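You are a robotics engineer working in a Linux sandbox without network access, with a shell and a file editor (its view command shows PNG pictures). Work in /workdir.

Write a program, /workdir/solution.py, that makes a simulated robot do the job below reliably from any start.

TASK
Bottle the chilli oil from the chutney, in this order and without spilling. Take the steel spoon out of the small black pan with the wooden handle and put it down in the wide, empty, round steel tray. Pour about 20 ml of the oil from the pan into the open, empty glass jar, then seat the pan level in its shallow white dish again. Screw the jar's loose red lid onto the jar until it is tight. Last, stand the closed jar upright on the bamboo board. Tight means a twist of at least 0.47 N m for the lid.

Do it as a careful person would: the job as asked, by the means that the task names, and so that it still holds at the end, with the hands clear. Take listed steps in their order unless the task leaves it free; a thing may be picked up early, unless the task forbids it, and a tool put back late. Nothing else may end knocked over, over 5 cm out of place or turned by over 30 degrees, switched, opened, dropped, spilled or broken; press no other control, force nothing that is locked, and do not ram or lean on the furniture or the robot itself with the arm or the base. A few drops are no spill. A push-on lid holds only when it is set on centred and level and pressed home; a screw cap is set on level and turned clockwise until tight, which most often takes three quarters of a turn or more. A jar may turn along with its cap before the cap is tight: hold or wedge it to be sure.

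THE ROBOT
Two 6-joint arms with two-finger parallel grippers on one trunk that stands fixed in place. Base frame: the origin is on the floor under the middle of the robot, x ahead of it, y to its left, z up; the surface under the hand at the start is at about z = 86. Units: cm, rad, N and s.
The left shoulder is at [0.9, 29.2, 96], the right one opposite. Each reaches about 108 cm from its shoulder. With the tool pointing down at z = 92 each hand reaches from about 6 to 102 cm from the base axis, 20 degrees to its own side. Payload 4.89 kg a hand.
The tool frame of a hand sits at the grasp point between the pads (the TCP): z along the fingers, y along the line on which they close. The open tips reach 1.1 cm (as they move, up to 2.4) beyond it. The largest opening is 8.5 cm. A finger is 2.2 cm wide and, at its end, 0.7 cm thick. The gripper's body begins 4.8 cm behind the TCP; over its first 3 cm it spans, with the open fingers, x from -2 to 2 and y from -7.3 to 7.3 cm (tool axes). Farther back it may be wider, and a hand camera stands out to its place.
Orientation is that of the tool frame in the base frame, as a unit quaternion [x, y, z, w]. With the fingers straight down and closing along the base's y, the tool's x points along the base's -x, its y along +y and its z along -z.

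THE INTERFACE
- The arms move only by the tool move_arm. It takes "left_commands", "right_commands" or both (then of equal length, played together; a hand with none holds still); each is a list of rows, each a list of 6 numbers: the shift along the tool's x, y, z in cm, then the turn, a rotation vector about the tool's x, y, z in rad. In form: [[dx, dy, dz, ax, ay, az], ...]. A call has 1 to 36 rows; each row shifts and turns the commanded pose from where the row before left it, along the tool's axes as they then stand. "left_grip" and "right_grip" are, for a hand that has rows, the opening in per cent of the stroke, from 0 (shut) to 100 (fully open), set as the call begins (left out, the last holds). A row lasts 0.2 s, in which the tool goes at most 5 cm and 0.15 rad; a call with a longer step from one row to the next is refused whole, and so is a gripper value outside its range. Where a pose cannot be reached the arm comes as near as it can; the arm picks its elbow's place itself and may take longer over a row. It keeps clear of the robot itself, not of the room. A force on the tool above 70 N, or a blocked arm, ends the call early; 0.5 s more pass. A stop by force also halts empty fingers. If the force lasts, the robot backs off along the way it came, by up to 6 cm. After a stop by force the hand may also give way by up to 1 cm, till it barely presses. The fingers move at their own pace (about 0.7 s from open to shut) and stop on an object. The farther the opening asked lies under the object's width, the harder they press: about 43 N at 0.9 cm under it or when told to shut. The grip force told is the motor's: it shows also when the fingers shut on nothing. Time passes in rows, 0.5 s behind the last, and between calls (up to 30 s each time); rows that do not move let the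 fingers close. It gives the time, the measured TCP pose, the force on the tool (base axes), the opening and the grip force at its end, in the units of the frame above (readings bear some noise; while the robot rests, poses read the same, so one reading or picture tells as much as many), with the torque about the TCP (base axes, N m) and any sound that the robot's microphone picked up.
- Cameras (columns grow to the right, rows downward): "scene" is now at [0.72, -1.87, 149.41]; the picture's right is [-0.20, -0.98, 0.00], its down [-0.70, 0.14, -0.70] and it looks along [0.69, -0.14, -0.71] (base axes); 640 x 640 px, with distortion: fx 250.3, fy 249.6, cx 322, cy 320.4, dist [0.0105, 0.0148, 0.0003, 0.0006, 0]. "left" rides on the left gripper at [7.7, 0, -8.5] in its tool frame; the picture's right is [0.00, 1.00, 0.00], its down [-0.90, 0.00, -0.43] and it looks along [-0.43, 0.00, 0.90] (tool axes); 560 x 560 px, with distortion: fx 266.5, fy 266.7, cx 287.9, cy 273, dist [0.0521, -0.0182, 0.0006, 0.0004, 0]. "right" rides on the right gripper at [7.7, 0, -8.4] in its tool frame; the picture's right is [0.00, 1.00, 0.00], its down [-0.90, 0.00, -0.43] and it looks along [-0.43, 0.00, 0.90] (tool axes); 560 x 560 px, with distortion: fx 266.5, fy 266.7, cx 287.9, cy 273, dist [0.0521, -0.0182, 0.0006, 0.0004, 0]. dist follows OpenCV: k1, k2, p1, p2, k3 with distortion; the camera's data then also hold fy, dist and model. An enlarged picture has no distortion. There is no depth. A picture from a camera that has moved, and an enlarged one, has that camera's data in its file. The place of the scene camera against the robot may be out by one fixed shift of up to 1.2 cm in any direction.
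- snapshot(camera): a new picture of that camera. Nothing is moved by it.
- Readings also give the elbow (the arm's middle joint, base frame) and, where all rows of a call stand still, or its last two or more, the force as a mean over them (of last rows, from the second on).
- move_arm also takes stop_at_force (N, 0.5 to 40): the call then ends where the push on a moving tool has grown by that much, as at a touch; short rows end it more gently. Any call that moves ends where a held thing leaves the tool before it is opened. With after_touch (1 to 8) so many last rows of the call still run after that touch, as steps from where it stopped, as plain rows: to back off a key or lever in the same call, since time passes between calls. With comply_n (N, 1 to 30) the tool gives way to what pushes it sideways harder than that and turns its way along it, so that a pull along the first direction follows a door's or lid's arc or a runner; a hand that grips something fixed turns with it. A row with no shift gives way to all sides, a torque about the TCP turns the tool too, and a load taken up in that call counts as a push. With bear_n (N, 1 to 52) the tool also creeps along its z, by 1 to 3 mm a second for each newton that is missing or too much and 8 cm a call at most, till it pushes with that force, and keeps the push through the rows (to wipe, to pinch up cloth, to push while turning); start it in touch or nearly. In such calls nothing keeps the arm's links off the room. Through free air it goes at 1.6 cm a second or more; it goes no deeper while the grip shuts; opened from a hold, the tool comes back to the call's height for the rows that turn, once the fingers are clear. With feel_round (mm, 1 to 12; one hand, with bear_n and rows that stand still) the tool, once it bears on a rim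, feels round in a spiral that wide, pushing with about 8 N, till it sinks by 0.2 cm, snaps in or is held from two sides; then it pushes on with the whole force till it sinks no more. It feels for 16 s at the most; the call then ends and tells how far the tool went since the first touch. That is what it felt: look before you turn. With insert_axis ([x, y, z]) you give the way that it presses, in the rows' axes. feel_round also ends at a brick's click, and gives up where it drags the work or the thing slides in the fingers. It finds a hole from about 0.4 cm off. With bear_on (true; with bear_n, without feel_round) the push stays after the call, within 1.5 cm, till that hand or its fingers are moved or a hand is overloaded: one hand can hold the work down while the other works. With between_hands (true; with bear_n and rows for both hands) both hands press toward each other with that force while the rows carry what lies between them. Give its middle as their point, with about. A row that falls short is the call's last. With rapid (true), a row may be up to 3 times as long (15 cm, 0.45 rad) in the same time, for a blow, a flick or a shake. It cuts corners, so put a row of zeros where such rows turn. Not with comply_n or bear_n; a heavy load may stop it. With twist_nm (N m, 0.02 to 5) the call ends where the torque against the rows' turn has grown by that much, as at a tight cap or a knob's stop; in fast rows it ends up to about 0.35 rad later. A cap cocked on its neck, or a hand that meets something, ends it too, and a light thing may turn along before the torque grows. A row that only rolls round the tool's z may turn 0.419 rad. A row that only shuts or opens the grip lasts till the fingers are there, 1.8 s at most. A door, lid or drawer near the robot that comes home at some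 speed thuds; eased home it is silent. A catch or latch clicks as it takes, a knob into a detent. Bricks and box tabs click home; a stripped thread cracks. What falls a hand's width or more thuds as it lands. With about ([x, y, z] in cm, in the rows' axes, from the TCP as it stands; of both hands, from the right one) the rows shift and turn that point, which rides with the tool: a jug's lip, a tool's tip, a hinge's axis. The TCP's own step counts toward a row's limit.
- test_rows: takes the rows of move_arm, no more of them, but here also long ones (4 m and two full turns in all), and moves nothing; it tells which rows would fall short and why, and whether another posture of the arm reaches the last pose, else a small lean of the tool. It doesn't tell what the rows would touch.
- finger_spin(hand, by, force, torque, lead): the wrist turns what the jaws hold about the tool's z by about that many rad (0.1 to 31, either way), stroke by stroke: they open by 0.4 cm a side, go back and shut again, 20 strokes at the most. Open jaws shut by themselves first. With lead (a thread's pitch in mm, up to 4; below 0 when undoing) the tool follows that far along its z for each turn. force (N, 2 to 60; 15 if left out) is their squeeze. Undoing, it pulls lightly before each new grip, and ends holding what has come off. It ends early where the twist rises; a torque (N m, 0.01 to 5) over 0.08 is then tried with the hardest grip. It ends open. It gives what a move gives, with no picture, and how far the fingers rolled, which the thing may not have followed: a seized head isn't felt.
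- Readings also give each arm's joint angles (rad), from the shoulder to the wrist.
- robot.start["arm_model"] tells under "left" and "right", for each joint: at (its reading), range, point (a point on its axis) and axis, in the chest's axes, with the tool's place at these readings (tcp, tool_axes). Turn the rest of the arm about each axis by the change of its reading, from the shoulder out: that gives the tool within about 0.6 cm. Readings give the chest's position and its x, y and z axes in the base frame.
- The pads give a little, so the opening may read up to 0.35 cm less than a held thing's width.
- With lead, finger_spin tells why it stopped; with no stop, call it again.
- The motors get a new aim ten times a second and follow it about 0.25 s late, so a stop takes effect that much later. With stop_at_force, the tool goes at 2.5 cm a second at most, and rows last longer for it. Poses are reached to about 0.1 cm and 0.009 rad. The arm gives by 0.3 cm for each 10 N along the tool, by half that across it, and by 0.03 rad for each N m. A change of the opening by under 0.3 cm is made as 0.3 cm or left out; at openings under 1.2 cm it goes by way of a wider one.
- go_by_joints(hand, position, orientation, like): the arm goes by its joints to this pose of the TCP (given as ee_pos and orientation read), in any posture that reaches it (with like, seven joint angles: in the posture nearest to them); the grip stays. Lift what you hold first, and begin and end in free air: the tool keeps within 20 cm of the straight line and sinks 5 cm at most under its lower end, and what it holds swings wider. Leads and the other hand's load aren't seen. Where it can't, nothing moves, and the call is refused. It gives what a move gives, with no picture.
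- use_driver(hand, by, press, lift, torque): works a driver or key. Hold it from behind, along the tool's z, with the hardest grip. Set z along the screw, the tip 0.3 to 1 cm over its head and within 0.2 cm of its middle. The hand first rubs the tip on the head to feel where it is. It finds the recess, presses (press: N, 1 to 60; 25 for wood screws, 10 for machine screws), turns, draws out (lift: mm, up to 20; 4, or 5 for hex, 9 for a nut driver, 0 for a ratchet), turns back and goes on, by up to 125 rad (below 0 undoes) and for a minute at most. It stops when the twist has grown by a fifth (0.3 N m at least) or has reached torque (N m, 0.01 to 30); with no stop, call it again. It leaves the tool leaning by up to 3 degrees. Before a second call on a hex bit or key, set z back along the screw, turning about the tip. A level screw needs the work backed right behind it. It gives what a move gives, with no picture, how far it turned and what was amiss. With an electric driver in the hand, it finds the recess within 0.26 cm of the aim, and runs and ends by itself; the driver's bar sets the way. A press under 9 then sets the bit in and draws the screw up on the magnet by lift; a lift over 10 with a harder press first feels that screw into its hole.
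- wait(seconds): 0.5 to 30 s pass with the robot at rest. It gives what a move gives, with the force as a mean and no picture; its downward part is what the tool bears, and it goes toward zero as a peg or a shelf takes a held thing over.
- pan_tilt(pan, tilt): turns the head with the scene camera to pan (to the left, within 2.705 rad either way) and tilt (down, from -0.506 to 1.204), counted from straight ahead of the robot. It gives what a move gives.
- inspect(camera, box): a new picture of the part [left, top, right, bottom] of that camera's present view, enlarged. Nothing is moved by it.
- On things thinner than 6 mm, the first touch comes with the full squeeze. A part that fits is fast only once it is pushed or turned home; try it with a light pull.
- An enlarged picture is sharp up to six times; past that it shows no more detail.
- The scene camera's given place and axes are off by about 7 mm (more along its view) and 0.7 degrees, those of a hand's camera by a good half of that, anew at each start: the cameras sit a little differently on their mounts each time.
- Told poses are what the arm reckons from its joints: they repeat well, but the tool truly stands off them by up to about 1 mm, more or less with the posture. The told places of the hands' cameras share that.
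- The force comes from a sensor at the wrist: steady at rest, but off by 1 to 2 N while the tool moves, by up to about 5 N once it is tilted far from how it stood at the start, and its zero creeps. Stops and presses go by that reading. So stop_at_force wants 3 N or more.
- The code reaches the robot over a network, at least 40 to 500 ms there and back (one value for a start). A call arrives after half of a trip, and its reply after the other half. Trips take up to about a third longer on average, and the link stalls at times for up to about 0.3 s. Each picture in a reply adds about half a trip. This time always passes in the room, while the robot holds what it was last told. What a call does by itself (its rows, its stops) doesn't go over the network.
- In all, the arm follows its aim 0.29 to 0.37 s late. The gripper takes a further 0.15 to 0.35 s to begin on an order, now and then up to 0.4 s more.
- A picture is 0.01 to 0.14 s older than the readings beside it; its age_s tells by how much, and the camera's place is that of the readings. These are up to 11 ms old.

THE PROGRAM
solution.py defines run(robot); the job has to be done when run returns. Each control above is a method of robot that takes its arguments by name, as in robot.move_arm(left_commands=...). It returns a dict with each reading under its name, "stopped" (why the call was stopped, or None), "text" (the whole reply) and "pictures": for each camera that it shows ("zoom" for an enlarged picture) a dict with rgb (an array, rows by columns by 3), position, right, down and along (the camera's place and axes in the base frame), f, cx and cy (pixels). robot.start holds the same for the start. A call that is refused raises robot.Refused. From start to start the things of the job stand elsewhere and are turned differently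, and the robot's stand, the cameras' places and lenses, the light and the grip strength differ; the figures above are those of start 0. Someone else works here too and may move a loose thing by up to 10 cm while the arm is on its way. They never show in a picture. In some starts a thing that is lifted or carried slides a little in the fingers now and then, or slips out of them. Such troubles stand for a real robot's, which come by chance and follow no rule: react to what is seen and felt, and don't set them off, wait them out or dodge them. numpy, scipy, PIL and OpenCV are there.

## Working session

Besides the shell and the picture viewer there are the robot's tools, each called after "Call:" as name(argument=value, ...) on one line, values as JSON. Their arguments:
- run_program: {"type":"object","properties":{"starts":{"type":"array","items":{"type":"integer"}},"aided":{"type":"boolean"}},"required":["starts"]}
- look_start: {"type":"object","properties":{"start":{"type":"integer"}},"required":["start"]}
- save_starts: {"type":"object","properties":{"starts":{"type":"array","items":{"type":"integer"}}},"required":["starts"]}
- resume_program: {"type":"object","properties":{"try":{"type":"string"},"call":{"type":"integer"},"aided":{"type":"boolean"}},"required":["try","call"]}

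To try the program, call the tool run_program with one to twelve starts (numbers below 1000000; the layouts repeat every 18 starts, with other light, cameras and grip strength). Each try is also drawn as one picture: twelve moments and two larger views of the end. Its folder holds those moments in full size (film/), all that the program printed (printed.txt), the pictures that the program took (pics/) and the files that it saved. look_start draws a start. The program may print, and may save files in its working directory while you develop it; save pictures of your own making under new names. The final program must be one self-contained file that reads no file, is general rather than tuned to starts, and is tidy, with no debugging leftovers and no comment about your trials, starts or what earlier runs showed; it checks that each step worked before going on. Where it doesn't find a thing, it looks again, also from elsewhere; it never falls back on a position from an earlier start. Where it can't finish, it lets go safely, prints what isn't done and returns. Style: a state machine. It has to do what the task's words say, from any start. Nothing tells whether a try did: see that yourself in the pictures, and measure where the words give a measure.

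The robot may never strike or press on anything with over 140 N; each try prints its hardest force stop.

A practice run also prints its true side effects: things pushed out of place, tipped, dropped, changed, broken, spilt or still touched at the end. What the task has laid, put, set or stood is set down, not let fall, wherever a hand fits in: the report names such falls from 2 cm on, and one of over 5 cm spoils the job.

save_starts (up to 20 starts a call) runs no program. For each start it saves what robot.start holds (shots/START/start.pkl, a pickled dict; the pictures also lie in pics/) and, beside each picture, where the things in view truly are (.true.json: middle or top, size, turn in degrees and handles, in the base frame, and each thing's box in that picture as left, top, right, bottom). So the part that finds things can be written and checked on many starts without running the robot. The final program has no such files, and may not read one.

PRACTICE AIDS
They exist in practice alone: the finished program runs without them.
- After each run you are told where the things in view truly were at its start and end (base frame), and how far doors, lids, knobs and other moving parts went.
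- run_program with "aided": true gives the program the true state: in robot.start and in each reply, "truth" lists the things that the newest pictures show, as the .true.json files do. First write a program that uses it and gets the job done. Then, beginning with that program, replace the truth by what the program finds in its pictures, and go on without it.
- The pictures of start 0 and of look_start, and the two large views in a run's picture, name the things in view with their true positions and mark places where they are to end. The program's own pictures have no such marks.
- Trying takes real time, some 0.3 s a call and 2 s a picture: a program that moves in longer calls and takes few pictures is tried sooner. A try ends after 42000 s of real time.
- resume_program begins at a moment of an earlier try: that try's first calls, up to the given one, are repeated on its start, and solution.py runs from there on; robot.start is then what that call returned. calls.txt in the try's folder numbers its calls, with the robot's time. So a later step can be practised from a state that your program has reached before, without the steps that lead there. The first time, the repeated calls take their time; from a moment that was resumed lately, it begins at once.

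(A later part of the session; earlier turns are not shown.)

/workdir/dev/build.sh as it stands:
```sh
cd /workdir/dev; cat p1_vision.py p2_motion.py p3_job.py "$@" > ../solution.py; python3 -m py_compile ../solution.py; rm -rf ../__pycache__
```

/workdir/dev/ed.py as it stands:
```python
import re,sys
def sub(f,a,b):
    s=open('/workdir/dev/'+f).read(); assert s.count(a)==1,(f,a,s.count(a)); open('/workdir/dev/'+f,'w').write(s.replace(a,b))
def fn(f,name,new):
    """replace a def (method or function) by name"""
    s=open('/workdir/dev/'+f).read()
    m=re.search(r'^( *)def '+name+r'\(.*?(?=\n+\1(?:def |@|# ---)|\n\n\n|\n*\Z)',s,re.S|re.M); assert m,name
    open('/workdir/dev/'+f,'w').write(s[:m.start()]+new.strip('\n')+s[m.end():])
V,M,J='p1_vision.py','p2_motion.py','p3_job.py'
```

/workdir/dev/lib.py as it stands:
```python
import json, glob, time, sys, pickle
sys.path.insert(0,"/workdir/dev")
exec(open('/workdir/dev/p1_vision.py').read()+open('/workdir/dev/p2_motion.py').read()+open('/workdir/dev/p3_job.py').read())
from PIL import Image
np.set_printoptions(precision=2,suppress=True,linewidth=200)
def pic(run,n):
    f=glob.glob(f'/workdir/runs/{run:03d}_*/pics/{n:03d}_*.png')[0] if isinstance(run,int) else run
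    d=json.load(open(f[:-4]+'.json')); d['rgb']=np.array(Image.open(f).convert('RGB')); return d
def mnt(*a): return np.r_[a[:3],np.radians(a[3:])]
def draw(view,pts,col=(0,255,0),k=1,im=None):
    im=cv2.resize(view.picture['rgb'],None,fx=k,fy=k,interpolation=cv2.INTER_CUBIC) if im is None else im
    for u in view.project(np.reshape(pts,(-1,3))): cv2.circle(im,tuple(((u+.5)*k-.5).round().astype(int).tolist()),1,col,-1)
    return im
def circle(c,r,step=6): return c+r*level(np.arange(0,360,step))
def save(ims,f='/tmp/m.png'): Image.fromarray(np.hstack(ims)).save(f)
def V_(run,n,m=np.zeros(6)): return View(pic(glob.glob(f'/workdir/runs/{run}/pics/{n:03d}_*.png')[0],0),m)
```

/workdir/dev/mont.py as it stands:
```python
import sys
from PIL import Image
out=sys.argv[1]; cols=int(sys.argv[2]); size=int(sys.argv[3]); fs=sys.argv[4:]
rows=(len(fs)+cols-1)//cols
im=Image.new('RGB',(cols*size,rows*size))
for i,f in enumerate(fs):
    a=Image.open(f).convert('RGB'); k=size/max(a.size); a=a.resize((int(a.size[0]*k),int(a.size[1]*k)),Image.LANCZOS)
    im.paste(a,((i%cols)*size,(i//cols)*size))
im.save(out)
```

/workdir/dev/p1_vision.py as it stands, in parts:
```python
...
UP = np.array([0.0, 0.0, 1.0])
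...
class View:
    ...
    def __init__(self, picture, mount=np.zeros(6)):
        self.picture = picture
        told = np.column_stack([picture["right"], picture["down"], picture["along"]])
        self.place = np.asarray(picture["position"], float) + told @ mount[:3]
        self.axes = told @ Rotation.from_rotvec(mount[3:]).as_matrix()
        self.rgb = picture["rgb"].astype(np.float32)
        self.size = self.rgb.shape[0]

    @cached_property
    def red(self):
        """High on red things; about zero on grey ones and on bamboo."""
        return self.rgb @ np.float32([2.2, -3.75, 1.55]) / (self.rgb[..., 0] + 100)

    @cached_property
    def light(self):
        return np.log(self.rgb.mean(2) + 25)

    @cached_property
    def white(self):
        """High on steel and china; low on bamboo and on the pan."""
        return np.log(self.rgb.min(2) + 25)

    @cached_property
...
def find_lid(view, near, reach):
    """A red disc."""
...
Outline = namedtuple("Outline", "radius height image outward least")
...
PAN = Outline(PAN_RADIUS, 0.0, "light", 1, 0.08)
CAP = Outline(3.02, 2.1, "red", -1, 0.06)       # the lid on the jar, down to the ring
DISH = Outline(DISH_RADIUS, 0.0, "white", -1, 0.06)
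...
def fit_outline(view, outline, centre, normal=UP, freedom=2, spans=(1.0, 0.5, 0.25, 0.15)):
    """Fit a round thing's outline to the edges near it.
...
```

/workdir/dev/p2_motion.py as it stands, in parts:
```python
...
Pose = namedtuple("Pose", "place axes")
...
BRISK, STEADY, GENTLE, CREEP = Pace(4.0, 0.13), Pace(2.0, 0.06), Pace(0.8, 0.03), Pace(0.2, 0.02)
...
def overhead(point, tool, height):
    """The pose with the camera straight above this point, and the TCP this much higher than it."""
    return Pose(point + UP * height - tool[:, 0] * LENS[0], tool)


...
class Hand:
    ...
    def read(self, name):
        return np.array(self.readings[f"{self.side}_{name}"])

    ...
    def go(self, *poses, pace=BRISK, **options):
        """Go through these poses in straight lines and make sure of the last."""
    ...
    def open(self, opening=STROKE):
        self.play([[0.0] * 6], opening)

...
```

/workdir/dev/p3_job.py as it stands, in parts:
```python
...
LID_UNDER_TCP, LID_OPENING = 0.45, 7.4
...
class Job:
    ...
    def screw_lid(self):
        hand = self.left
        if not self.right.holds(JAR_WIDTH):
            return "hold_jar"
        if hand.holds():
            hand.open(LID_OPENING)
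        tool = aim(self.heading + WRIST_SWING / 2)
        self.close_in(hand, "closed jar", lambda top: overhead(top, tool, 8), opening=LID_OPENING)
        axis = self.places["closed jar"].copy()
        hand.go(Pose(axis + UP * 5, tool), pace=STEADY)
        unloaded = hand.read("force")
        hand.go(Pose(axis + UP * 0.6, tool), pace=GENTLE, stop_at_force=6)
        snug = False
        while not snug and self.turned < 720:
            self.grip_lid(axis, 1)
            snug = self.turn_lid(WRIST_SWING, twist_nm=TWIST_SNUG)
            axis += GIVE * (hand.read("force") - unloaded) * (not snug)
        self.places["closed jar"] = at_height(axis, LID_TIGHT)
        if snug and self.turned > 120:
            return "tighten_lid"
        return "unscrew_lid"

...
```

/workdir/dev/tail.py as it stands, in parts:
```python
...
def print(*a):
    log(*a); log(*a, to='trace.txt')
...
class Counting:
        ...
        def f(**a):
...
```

```bash
cd /workdir/dev; cat > /tmp/e.py <<'EOF'
exec(open('/workdir/dev/ed.py').read())
sub(V,'''    @cached_property
    def light(self):''','''    @cached_property
    def scarlet(self):
        """High on the lid alone, not on the oil."""
        return np.maximum(self.red, 0.45)

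    @cached_property
    def light(self):''')
sub(V,'CAP = Outline(3.02, 2.1, "red", -1, 0.06)       #','CAP = Outline(3.0, 2.1, "scarlet", -1, 0.04)     #')
sub(J,'''lambda top: overhead(top, tool, 8), opening=LID_OPENING)
        axis = self.places["closed jar"].copy()
        hand.go(Pose(axis + UP * 5, tool), pace=STEADY)
        unloaded''','''lambda top: Pose(top + UP * 4, tool), opening=LID_OPENING)
        axis, unloaded''')
sub(J,'axis, unloaded = hand.read("force")','axis, unloaded = self.places["closed jar"].copy(), hand.read("force")')
EOF
python3 /tmp/e.py; cat > /tmp/t.py <<'EOF'
exec(open('/workdir/dev/lib.py').read())
m9=mnt(0.04,-0.02,-0.47,-0.2,-0.21,-0.11); m13=mnt(0.11,0.09,-0.28,-0.04,-0.28,-0.16); r13=mnt(0.11,-0.07,-0.46,0.09,0.02,-0.01)
def sp(v,p):
    q=find_lid(v,np.array(p),14); f=fit_outline(v,CAP,q); f=fit_outline(v,CAP,f.centre,freedom=3,spans=(.5,.25,.15)); return q,f.centre,round(f.share,2)
for n in (266,274,282,304,311): print(n,*sp(V_('013_start13',n,m13),[45.5,-4.2,95.33]), '|', *sp(V_('013_start13',n+1,r13),[45.5,-4.2,95.33]))
print(*sp(V_('012_start9',248,m9),[69.4,19.4,96.85]))
EOF
python3 /tmp/t.py; sh build.sh tail.py
```

```text
266 [45.5  -3.95 95.33] [45.48 -4.25 95.31] 0.99 | [45.25 -4.7  95.33] [45.28 -4.39 95.24] 0.82
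274 [45.5  -3.95 95.33] [45.49 -4.31 95.18] 0.99 | [45.25 -4.7  95.33] [45.31 -4.37 95.13] 0.82
282 [45.5  -3.95 95.33] [45.49 -4.34 95.08] 1.0 | [45.   -4.7  95.33] [45.34 -4.35 95.03] 0.82
304 [45.   -4.2  95.33] [44.89 -4.93 95.05] 1.0 | [44.5  -5.2  95.33] [44.75 -4.9  94.98] 0.66
311 [45.25 -3.95 95.33] [44.92 -4.85 95.01] 1.0 | [44.5  -5.2  95.33] [44.79 -4.82 94.97] 0.64
[69.4  19.4  96.85] [69.24 19.15 96.64] 0.82
```

Call:
run_program(starts=[0,1,5,2,6,7])

```text
start 0: the program ran to its end; ended at 392 s after 235 calls; force stops 0; side effects: none; picture: runs/014_start0/film.png
truly, at the start (base frame, cm): steel spoon middle [82.7, -5.1, 93.0], turned -84.0 degrees; spice tin lid middle [49.8, -32.7, 86.8], turned -68.0 degrees; tempering pan middle [76.2, -1.9, 91.7], turned -90.0 degrees; chutney jar middle [56.8, -6.7, 90.4], turned -156.0 degrees; dish top [82.4, 0.3, 88.6], turned -90.0 degrees; bamboo board middle [81.3, 3.5, 86.9], turned -94.0 degrees; lid middle [52.0, 22.0, 86.7], turned -90.0 degrees
truly, at the end (base frame, cm): steel spoon middle [49.9, -32.6, 87.1], turned -82.0 degrees; spice tin lid middle [49.7, -32.2, 86.8], turned -67.0 degrees; tempering pan middle [76.4, -1.7, 91.7], turned -91.0 degrees; chutney jar middle [56.8, -6.7, 90.4], turned -156.0 degrees; dish top [82.4, 0.3, 88.6], turned -90.0 degrees; bamboo board middle [81.3, 3.5, 86.9], turned -94.0 degrees; rock salt cup middle [70.3, -41.5, 88.2], turned -90.0 degrees; turmeric cup middle [74.2, -36.1, 88.2], turned -90.0 degrees; round spice tin middle [76.0, -41.5, 88.6], turned -90.0 degrees; split gram cup middle [74.2, -46.9, 88.2], turned -90.0 degrees; chilli flakes cup middle [80.6, -38.2, 88.2], turned -90.0 degrees; cumin seeds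 cup middle [80.6, -44.9, 88.2], turned -90.0 degrees; lid middle [52.0, 22.0, 86.7], turned -90.0 degrees; garlic clove middle [68.2, 39.2, 87.0], turned -142.0 degrees
truly, parts that move: small burner knob turns from 0 (shut) to 160 (open) degrees: 0 at the start, 0 to 0 on the way, 0 at the end; right counter cupboard door turns from 0 (shut) to 94 (open) degrees: 0 at the start, 0 to 0 on the way, 0 at the end; top left counter drawer slides from 0 (shut) to 705 (open) mm: 0 at the start, 0 to 0 on the way, 0 at the end

start 1: the program ran to its end; ended at 363 s after 237 calls; force stops 0; side effects: none; picture: runs/014_start1/film.png
truly, at the start (base frame, cm): steel spoon middle [87.7, 0.0, 93.0], turned -84.0 degrees; spice tin lid middle [52.7, -18.6, 86.8], turned 157.0 degrees; tempering pan middle [81.2, 3.1, 91.7], turned -90.0 degrees; chutney jar middle [59.5, 4.8, 90.4], turned 25.0 degrees; dish top [87.4, 5.4, 88.6], turned -90.0 degrees; bamboo board middle [86.3, 8.5, 86.9], turned -94.0 degrees; lid middle [57.0, 27.0, 86.7], turned -90.0 degrees
truly, at the end (base frame, cm): steel spoon middle [52.8, -18.5, 87.1], turned -82.0 degrees; spice tin lid middle [52.7, -18.6, 86.8], turned 157.0 degrees; tempering pan middle [81.3, 3.1, 91.7], turned -90.0 degrees; chutney jar middle [59.5, 4.8, 90.4], turned 25.0 degrees; bamboo board middle [86.3, 8.5, 86.9], turned -94.0 degrees; rock salt cup middle [75.3, -36.5, 88.2], turned -90.0 degrees; turmeric cup middle [79.2, -31.1, 88.2], turned -90.0 degrees; split gram cup middle [79.2, -41.9, 88.2], turned -90.0 degrees; round spice tin middle [81.0, -36.5, 88.6], turned -90.0 degrees; chilli flakes cup middle [85.6, -33.1, 88.2], turned -90.0 degrees; cumin seeds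 cup middle [85.6, -39.9, 88.2], turned -90.0 degrees; lid middle [57.7, 25.5, 86.7], turned -84.0 degrees
truly, parts that move: top left counter drawer slides from 0 (shut) to 705 (open) mm: 0 at the start, 0 to 0 on the way, 0 at the end

start 5: the program ran to its end; ended at 215 s after 113 calls; force stops 0; side effects: none; picture: runs/014_start5/film.png
truly, at the start (base frame, cm): steel spoon middle [82.7, -5.1, 93.0], turned -84.0 degrees; spice tin lid middle [46.3, -28.5, 86.8], turned 123.0 degrees; tempering pan middle [76.2, -1.9, 91.7], turned -90.0 degrees; chutney jar middle [40.7, 18.1, 90.4], turned 110.0 degrees; dish top [82.4, 0.3, 88.6], turned -90.0 degrees; bamboo board middle [81.3, 3.5, 86.9], turned -94.0 degrees; lid middle [52.0, 22.0, 86.7], turned -90.0 degrees; garlic clove middle [68.2, 39.2, 87.0], turned -142.0 degrees; garlic clove middle [71.4, 37.3, 87.0], turned -90.0 degrees; garlic clove middle [68.8, 42.9, 87.0], turned 126.0 degrees; small steel plate middle [71.0, 40.5, 86.8], turned -90.0 degrees; garlic clove middle [74.0, 39.9, 87.0], turned 2.0 degrees; garlic clove middle [72.5, 43.0, 87.0], turned 94.0 degrees
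truly, at the end (base frame, cm): steel spoon middle [74.7, -14.9, 88.3], turned -100.0 degrees; spice tin lid middle [46.3, -28.5, 86.8], turned 123.0 degrees; tempering pan middle [76.2, -1.9, 91.7], turned -90.0 degrees; chutney jar middle [40.7, 18.1, 90.4], turned 110.0 degrees; bamboo board middle [81.3, 3.5, 86.9], turned -94.0 degrees; lid middle [52.0, 22.0, 86.7], turned -90.0 degrees; rock salt cup middle [70.3, -41.5, 88.2], turned -90.0 degrees; turmeric cup middle [74.2, -36.1, 88.2], turned -90.0 degrees; split gram cup middle [74.2, -46.9, 88.2], turned -90.0 degrees; round spice tin middle [76.0, -41.5, 88.6], turned -90.0 degrees; garlic clove middle [68.2, 39.2, 87.0], turned -142.0 degrees

start 2: the program ran to its end; ended at 378 s after 256 calls; force stops 0; side effects: none; picture: runs/014_start2/film.png
truly, at the start (base frame, cm): steel spoon middle [82.7, -5.1, 93.0], turned -84.0 degrees; spice tin lid middle [45.6, -28.0, 86.8], turned 83.0 degrees; tempering pan middle [76.2, -1.9, 91.7], turned -90.0 degrees; chutney jar middle [56.1, -10.1, 90.4], turned 21.0 degrees; dish top [82.4, 0.3, 88.6], turned -90.0 degrees; bamboo board middle [81.3, 3.5, 86.9], turned -94.0 degrees; lid middle [52.0, 22.0, 86.7], turned -90.0 degrees
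truly, at the end (base frame, cm): steel spoon middle [45.9, -28.1, 87.1], turned -82.0 degrees; spice tin lid middle [45.6, -27.9, 86.8], turned 83.0 degrees; tempering pan middle [76.3, -1.7, 91.7], turned -93.0 degrees; chutney jar middle [56.1, -10.1, 90.4], turned 21.0 degrees; dish top [82.4, 0.3, 88.6], turned -90.0 degrees; bamboo board middle [81.3, 3.5, 86.9], turned -94.0 degrees; rock salt cup middle [70.3, -41.5, 88.2], turned -90.0 degrees; turmeric cup middle [74.2, -36.1, 88.2], turned -90.0 degrees; round spice tin middle [76.0, -41.5, 88.6], turned -90.0 degrees; split gram cup middle [74.2, -46.9, 88.2], turned -90.0 degrees; chilli flakes cup middle [80.6, -38.2, 88.2], turned -90.0 degrees; cumin seeds cup middle [80.6, -44.9, 88.2], turned -90.0 degrees; lid middle [52.0, 22.0, 86.7], turned -90.0 degrees; garlic clove middle [68.2, 39.2, 87.0], turned -142.0 degrees
truly, parts that move: right counter cupboard door turns from 0 (shut) to 94 (open) degrees: 0 at the start, 0 to 0 on the way, 0 at the end; top left counter drawer slides from 0 (shut) to 705 (open) mm: 0 at the start, 0 to 0 on the way, 0 at the end

start 6: the program ran to its end; ended at 354 s after 236 calls; force stops 0; side effects: none; picture: runs/014_start6/film.png
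truly, at the start (base frame, cm): steel spoon middle [87.7, -0.1, 93.0], turned -84.0 degrees; spice tin lid middle [51.4, -31.6, 86.8], turned -15.0 degrees; tempering pan middle [81.2, 3.1, 91.7], turned -90.0 degrees; chutney jar middle [61.3, 7.3, 90.4], turned -66.0 degrees; dish top [87.4, 5.3, 88.6], turned -90.0 degrees; bamboo board middle [86.3, 8.5, 86.9], turned -94.0 degrees; lid middle [57.0, 27.0, 86.7], turned -90.0 degrees
truly, at the end (base frame, cm): steel spoon middle [51.6, -32.0, 87.1], turned -81.0 degrees; spice tin lid middle [51.4, -31.3, 86.8], turned -15.0 degrees; tempering pan middle [81.3, 3.3, 91.7], turned -90.0 degrees; chutney jar middle [61.3, 7.3, 90.4], turned -66.0 degrees; bamboo board middle [86.3, 8.5, 86.9], turned -94.0 degrees; rock salt cup middle [75.3, -36.5, 88.2], turned -90.0 degrees; turmeric cup middle [79.2, -31.1, 88.2], turned -90.0 degrees; split gram cup middle [79.2, -41.9, 88.2], turned -90.0 degrees; round spice tin middle [81.0, -36.5, 88.6], turned -90.0 degrees; chilli flakes cup middle [85.6, -33.2, 88.2], turned -90.0 degrees; lid middle [57.1, 26.9, 86.7], turned -78.0 degrees; cumin seeds cup middle [85.6, -39.9, 88.2], turned -90.0 degrees
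truly, parts that move: small burner knob turns from 0 (shut) to 160 (open) degrees: 0 at the start, 0 to 0 on the way, 0 at the end; right counter cupboard door turns from 0 (shut) to 94 (open) degrees: 0 at the start, 0 to 0 on the way, 0 at the end; top left counter drawer slides from 0 (shut) to 705 (open) mm: 0 at the start, 0 to 0 on the way, 0 at the end; second left counter drawer slides from 0 (shut) to 705 (open) mm: 0 at the start, 0 to 0 on the way, 0 at the end

start 7: the program ran to its end; ended at 89 s after 66 calls; force stops 0; side effects: none; picture: runs/014_start7/film.png
truly, at the start (base frame, cm): steel spoon middle [77.7, -5.0, 93.0], turned -84.0 degrees; spice tin lid middle [41.0, -16.4, 86.8], turned 114.0 degrees; tempering pan middle [71.2, -1.9, 91.7], turned -90.0 degrees; chutney jar middle [34.1, 3.0, 90.4], turned -87.0 degrees; dish top [77.4, 0.3, 88.6], turned -90.0 degrees; bamboo board middle [76.3, 3.5, 86.9], turned -94.0 degrees; lid middle [47.0, 22.0, 86.7], turned -90.0 degrees; garlic clove middle [63.2, 39.2, 87.0], turned -142.0 degrees; garlic clove middle [66.4, 37.3, 87.0], turned -90.0 degrees; garlic clove middle [63.8, 42.9, 87.0], turned 126.0 degrees; small steel plate middle [66.0, 40.5, 86.8], turned -90.0 degrees; garlic clove middle [69.0, 39.9, 87.0], turned 2.0 degrees; garlic clove middle [67.5, 43.1, 87.0], turned 94.0 degrees
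truly, at the end (base frame, cm): steel spoon middle [77.7, -4.6, 92.8], turned -84.0 degrees; spice tin lid middle [41.0, -16.4, 86.8], turned 114.0 degrees; tempering pan middle [71.2, -1.9, 91.7], turned -90.0 degrees; chutney jar middle [34.1, 3.0, 90.4], turned -87.0 degrees; bamboo board middle [76.3, 3.5, 86.9], turned -94.0 degrees; lid middle [47.0, 22.0, 86.7], turned -90.0 degrees; rock salt cup middle [65.3, -41.5, 88.2], turned -90.0 degrees; turmeric cup middle [69.2, -36.1, 88.2], turned -90.0 degrees; round spice tin middle [71.0, -41.5, 88.6], turned -90.0 degrees; garlic clove middle [63.2, 39.2, 87.0], turned -142.0 degrees; split gram cup middle [69.2, -46.9, 88.2], turned -90.0 degrees; garlic clove middle [63.8, 42.9, 87.0], turned 126.0 degrees; chilli flakes cup middle [75.6, -38.2, 88.2], turned -90.0 degrees; garlic clove middle [66.4, 37.3, 87.0], turned -90.0 degrees; small steel plate middle [66.0, 40.5, 86.8], turned -90.0 degrees; garlic clove middle [67.5, 43.1, 87.0], turned 94.0 degrees
```

```bash
cd /workdir/runs; for s in 0 1 5 2 6 7; do echo == $s; awk '{printf "%s | ", $0} END {print ""}' 014_start$s/log.txt | sed 's/  */ /g' | cut -c1-1100; done
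```

```text
== 0
 0 s survey | 6 s calibrate_left | 35 s calibrate_right | 57 s take_spoon | 74 s lay_spoon | 89 s turn_wrist | 98 s take_pan | 112 s watch_jar | 124 s pour | 20 ml of oil are in the jar | 196 s seat_pan | 209 s check_pan | 214 s choose_stand | 218 s take_lid | 234 s set_lid | the jar is not in sight | 239 s set_lid | the jar is not in sight | 266 s set_lid | the jar is not in sight | 293 s set_lid | the jar is not in sight | 320 s set_lid | the jar is not in sight | 347 s set_lid | the jar is not in sight | Not done: lid tight; jar on the board | 
== 1
 0 s survey | 6 s calibrate_left | 32 s calibrate_right | 52 s take_spoon | 68 s lay_spoon | 82 s turn_wrist | 91 s take_pan | 104 s watch_jar | 114 s pour | 20 ml of oil are in the jar | 181 s seat_pan | 193 s check_pan | 198 s choose_stand | 201 s take_lid | 216 s set_lid | the jar is not in sight | 220 s set_lid | the jar is not in sight | 246 s set_lid | the jar is not in sight | 271 s set_lid | the jar is not in sight | 296 s set_lid | the jar is not in sight | 322 s set_lid | the jar is not in sight | Not done: lid tight; jar on the board | 
== 5
 0 s survey | 6 s calibrate_left | 34 s calibrate_right | 57 s take_spoon | 77 s lay_spoon | TEXT 54 ['t: 79.6', 'stopped in row 9 (right hand): the held thing left the tool; the commanded pose is now the measured one'] | the right hand stopped: stopped in row 9 (right hand): the held thing left the tool; the commanded pose is now the measured one | 80 s lay_spoon | 80 s look_for_spoon | 85 s pick_up_spoon | 107 s lay_spoon | 107 s look_for_spoon | 110 s pick_up_spoon | 133 s lay_spoon | 133 s look_for_spoon | 136 s pick_up_spoon | 159 s lay_spoon | 159 s look_for_spoon | 162 s pick_up_spoon | 184 s lay_spoon | 184 s look_for_spoon | 188 s pick_up_spoon | Not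 done: spoon in the tray; about 20 ml of oil in the jar; pan level in its dish; lid tight; jar on the board | 
== 2
 0 s survey | 5 s calibrate_left | 34 s calibrate_right | 53 s take_spoon | 72 s lay_spoon | 88 s turn_wrist | 96 s take_pan | 109 s watch_jar | 120 s pour | 18 ml of oil are in the jar | 190 s seat_pan | 202 s check_pan | 206 s choose_stand | 210 s take_lid | 226 s set_lid | the jar is not in sight | 231 s set_lid | the jar is not in sight | 259 s set_lid | the jar is not in sight | 284 s set_lid | the jar is not in sight | 310 s set_lid | the jar is not in sight | 335 s set_lid | the jar is not in sight | Not done: lid tight; jar on the board | 
== 6
 0 s survey | 6 s calibrate_left | 35 s calibrate_right | 56 s take_spoon | TEST right hand would fall short: row 4 (row 4: joint 3 at its end (1 is at the shoulder); short by 0.8 cm and 0.0 rad; no clear posture reaches the last pose from here; it does with the tool turned by [0. | 76 s lay_spoon | 92 s turn_wrist | 101 s take_pan | 115 s watch_jar | 126 s pour | 19 ml of oil are in the jar | 194 s seat_pan | 206 s check_pan | 211 s choose_stand | 215 s take_lid | 231 s set_lid | TEXT 178 ['t: 232.7', 'stopped in row 5 (left hand): the held thing left the tool; the commanded pose is now the measured one'] | the left hand stopped: stopped in row 5 (left hand): the held thing left the tool; the commanded pose is now the measured one | 233 s set_lid | 233 s check_lid | 235 s take_lid | 252 s set_lid | the jar is not in sight | 256 s set_lid | the jar is not in sight | 283 s set_lid | the jar is not in sight | 310 s set_lid | the jar is not in sight | Not done: lid tight; jar on the board | 
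== 7
 0 s survey | 6 s calibrate_left | 34 s calibrate_right | 56 s take_spoon | 75 s lay_spoon | TEST right hand would fall short: row 2, 3 (row 2: the arm would meet the other arm; short by 14.1 cm and 0.105 rad; no clear posture reaches the last pose from here) | the right hand cannot reach there | 75 s lay_spoon | TEST right hand would fall short: row 2, 3 (row 2: the arm would meet the other arm; short by 14.1 cm and 0.105 rad; no clear posture reaches the last pose from here) | the right hand cannot reach there | 75 s lay_spoon | TEST right hand would fall short: row 2, 3 (row 2: the arm would meet the other arm; short by 14.1 cm and 0.105 rad; no clear posture reaches the last pose from here) | the right hand cannot reach there | 75 s lay_spoon | TEST right hand would fall short: row 2, 3 (row 2: the arm would meet the other arm; short by 14.1 cm and 0.105 rad; no clear posture reaches the last pose from here) | the right hand cannot reach there | 75 s lay_spoon | TEST right hand would fall short: row 2, 3 (row 2: the arm would meet the other arm; short by 14.1 cm and 0.105 rad; no
```

```bash
cd /workdir/runs; grep -A12 -m1 'set_lid' 014_start0/trace.txt | cut -c1-200; echo; grep -A22 -m1 'look_for_spoon' 014_start5/trace.txt | cut -c1-200; echo; grep -B3 -A3 -m1 'lay_spoon' 014_start7/trace.txt | cut -c1-250; for s in 0 5 7; do ls 014_start$s/pics/*.png | sed 's/.*\///' | awk -v s=$s '{a[NR]=$0} END{for(i=1;i<=NR;i++) if ((s==0&&i>NR-22)||(s==5&&i>22&&i<34)) printf "%s ", a[i]; print ""}'; done
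```

```text
  234 s  set_lid
       places {'pan': [82.5, 0.0, 94.2], 'jar': [57.0, -6.5, 93.3], 'lid': [52.0, 21.8, 87.6], 'tray': [49.8, -31.8, 87.6], 'spoon': [83.3, -10.0, 97.3], 'dish': [82.5, 0.0, 90.6]} tilt 52.59
       171 239.0 L 19 [55.69  1.08 99.27] F [-0.1  0.3  0.2] Tz 0.0 w 6.12 42.0 
         the jar is not in sight
  239 s  set_lid
       174 247.7 L 36 [ 41.46  29.26 113.64] F [-0.1 -0.2 -0.4] Tz -0.01 w 6.12 42.9 
       175 251.3 L 14 [ 35.93  39.97 117.98] F [ 0.1  0.3 -0.5] Tz -0.02 w 6.12 42.8 
       177 252.6 R 1 [ 54.96 -32.05 112.03] F [-1.5  0.6  0.6] Tz -0.12 w 4.76 0.0 
       places {'pan': [82.5, 0.0, 94.2], 'jar': [57.0, -5.5, 93.3], 'lid': [52.0, 21.8, 87.6], 'tray': [49.8, -31.8, 87.6], 'spoon': [83.3, -10.0, 97.3], 'dish': [82.5, 0.0, 90.6]} tilt 52.59
       181 262.5 L 36 [ 50.51  11.73 106.07] F [-0.4  0.3 -0.3] Tz 0.0 w 6.12 42.6 
       182 266.1 L 14 [55.51  2.13 99.14] F [-0.6  0.1  0.3] Tz -0.01 w 6.12 42.5 
         the jar is not in sight
  266 s  set_lid

   80 s  look_for_spoon
       places {'pan': [82.6, -0.1, 94.2], 'jar': [40.7, 18.2, 93.3], 'lid': [52.0, 22.8, 87.5], 'tray': [46.5, -28.0, 87.6], 'spoon': [70.5, -18.5, 103.6]} tilt 24.0
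       56 84.8 R 17 [ 77.78 -15.91 104.98] F [-0.8  0.3  0.1] Tz -0.01 w 3.0 0.1 
       find_lying_spoon 0.5 [ 75.25 -12.5   86.8 ] 260.0
       find_lying_spoon 0.65 [ 74.75 -14.25  88.6 ] 258.0
   85 s  pick_up_spoon
       places {'pan': [82.6, -0.1, 94.2], 'jar': [40.7, 18.2, 93.3], 'lid': [52.0, 22.8, 87.5], 'tray': [46.5, -28.0, 87.6], 'spoon': [74.8, -14.2, 88.6]} tilt 24.0
       59 89.3 R 10 [76.28 -6.65 99.66] F [-0.1  0.2  0.5] Tz 0.0 w 3.0 0.1 
       find_lying_spoon 0.37 [ 75.  -13.5  86.8] 260.0
       find_lying_spoon 0.61 [ 74.75 -14.25  88.6 ] 258.0
       61 99.1 R 11 [ 73.54 -20.14  91.83] F [0.1 0.  0.6] Tz 0.02 w 3.0 0.0 
       62 102.1 R 23 [ 73.53 -20.13  90.18] F [0.  0.4 1. ] Tz 0.01 w 3.0 0.4 stopped in row 11 (right hand): the force on the tool changed by as much as
       63 103.4 R 2 [ 73.54 -20.12  90.52] F [-0.4  0.1 -0.1] Tz 0.0 w 3.0 0.0 
       64 105.0 R 1 [ 73.54 -20.12  90.51] F [0.  0.  0.2] Tz 0.0 w 1.0 0.0 
       65 107.1 R 6 [ 73.55 -20.11  94.5 ] F [ 0.2  0.2 -0.1] Tz -0.01 w 1.0 0.0 
  107 s  lay_spoon
       places {'pan': [82.6, -0.1, 94.2], 'jar': [40.7, 18.2, 93.3], 'lid': [52.0, 22.8, 87.5], 'tray': [46.5, -28.0, 87.6], 'spoon': [74.8, -14.2, 88.6]} tilt 24.0
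  107 s  look_for_spoon
       places {'pan': [82.6, -0.1, 94.2], 'jar': [40.7, 18.2, 93.3], 'lid': [52.0, 22.8, 87.5], 'tray': [46.5, -28.0, 87.6], 'spoon': [73.6, -20.1, 94.5]} tilt 24.0
       67 110.4 R 11 [ 80.73 -17.38 105.02] F [-0.3 -0.2 -0.8] Tz -0.01 w 3.0 0.1 
       find_lying_spoon 0.55 [ 75.05 -12.86  86.8 ] 260.0
       find_lying_spoon 0.62 [ 74.8  -14.11  88.6 ] 258.0
  110 s  pick_up_spoon

       50 69.7 R 6 [ 78.15 -10.02  97.28] F [-0.2 -0.5 -1. ] Tz -0.05 w 3.84 0.1 
       51 72.0 R 1 [ 78.14 -10.01  97.3 ] F [ 0.  -0.5 -0.9] Tz -0.04 w 1.55 24.3 
       52 74.6 R 9 [ 78.18 -10.02 104.25] F [ 0.1 -0.6 -1.8] Tz -0.04 w 1.55 24.7 
   75 s  lay_spoon
       places {'pan': [77.4, -0.1, 94.2], 'jar': [33.9, 3.3, 93.3], 'lid': [46.8, 21.8, 87.5], 'tray': [7.0, 38.5, 87.6], 'spoon': [78.1, -10.0, 97.3]} tilt 24.0
   TEST right hand would fall short: row 2, 3 (row 2: the arm would meet the other arm; short by 14.1 cm and 0.105 rad; no clear posture reaches the last pose from here)
         the right hand cannot reach there
160_zoom.png 164_zoom.png 166_zoom.png 169_zoom.png 172_right.png 174_right.png 179_right.png 185_left.png 188_left.png 192_left.png 194_left.png 201_left.png 209_scene.png 213_left.png 221_scene.png 225_left.png 233_scene.png 237_left.png 245_scene.png 249_left.png 257_scene.png 261_left.png 
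052_right.png 057_right.png 070_right.png 073_right.png 083_right.png 087_right.png 097_right.png 101_right.png 111_right.png 114_right.png 124_right.png 
```

```bash
cd /workdir/runs; python3 ../dev/mont.py /tmp/m.png 3 430 014_start0/pics/201_left.png 014_start5/pics/0{70,73}_right.png $(ls 014_start7/pics/*scene.png | sed -n 2p) 014_start0/pics/{188,194}_left.png; grep -A3 -m1 'calibrate_left' 014_start7/trace.txt | cut -c1-200; ls 014_start7/pics/*scene.png
```

```text
    6 s  calibrate_left
       places {'pan': [78.2, -1.0, 94.0], 'jar': [34.0, 2.5, 93.3], 'lid': [46.8, 21.8, 87.5], 'tray': [7.0, 38.5, 87.6]} tilt 24.0
       8 12.4 L 12 [ 33.82   2.46 113.24] F [-0.2  0.1 -0.1] Tz -0.01 w 8.53 0.1 
       fit_outline ring 2 [33.72  3.11 93.27] d [-0.03  0.11  0.  ] tilt 0.0 share 0.54
014_start7/pics/000_scene.png
014_start7/pics/007_scene.png
```

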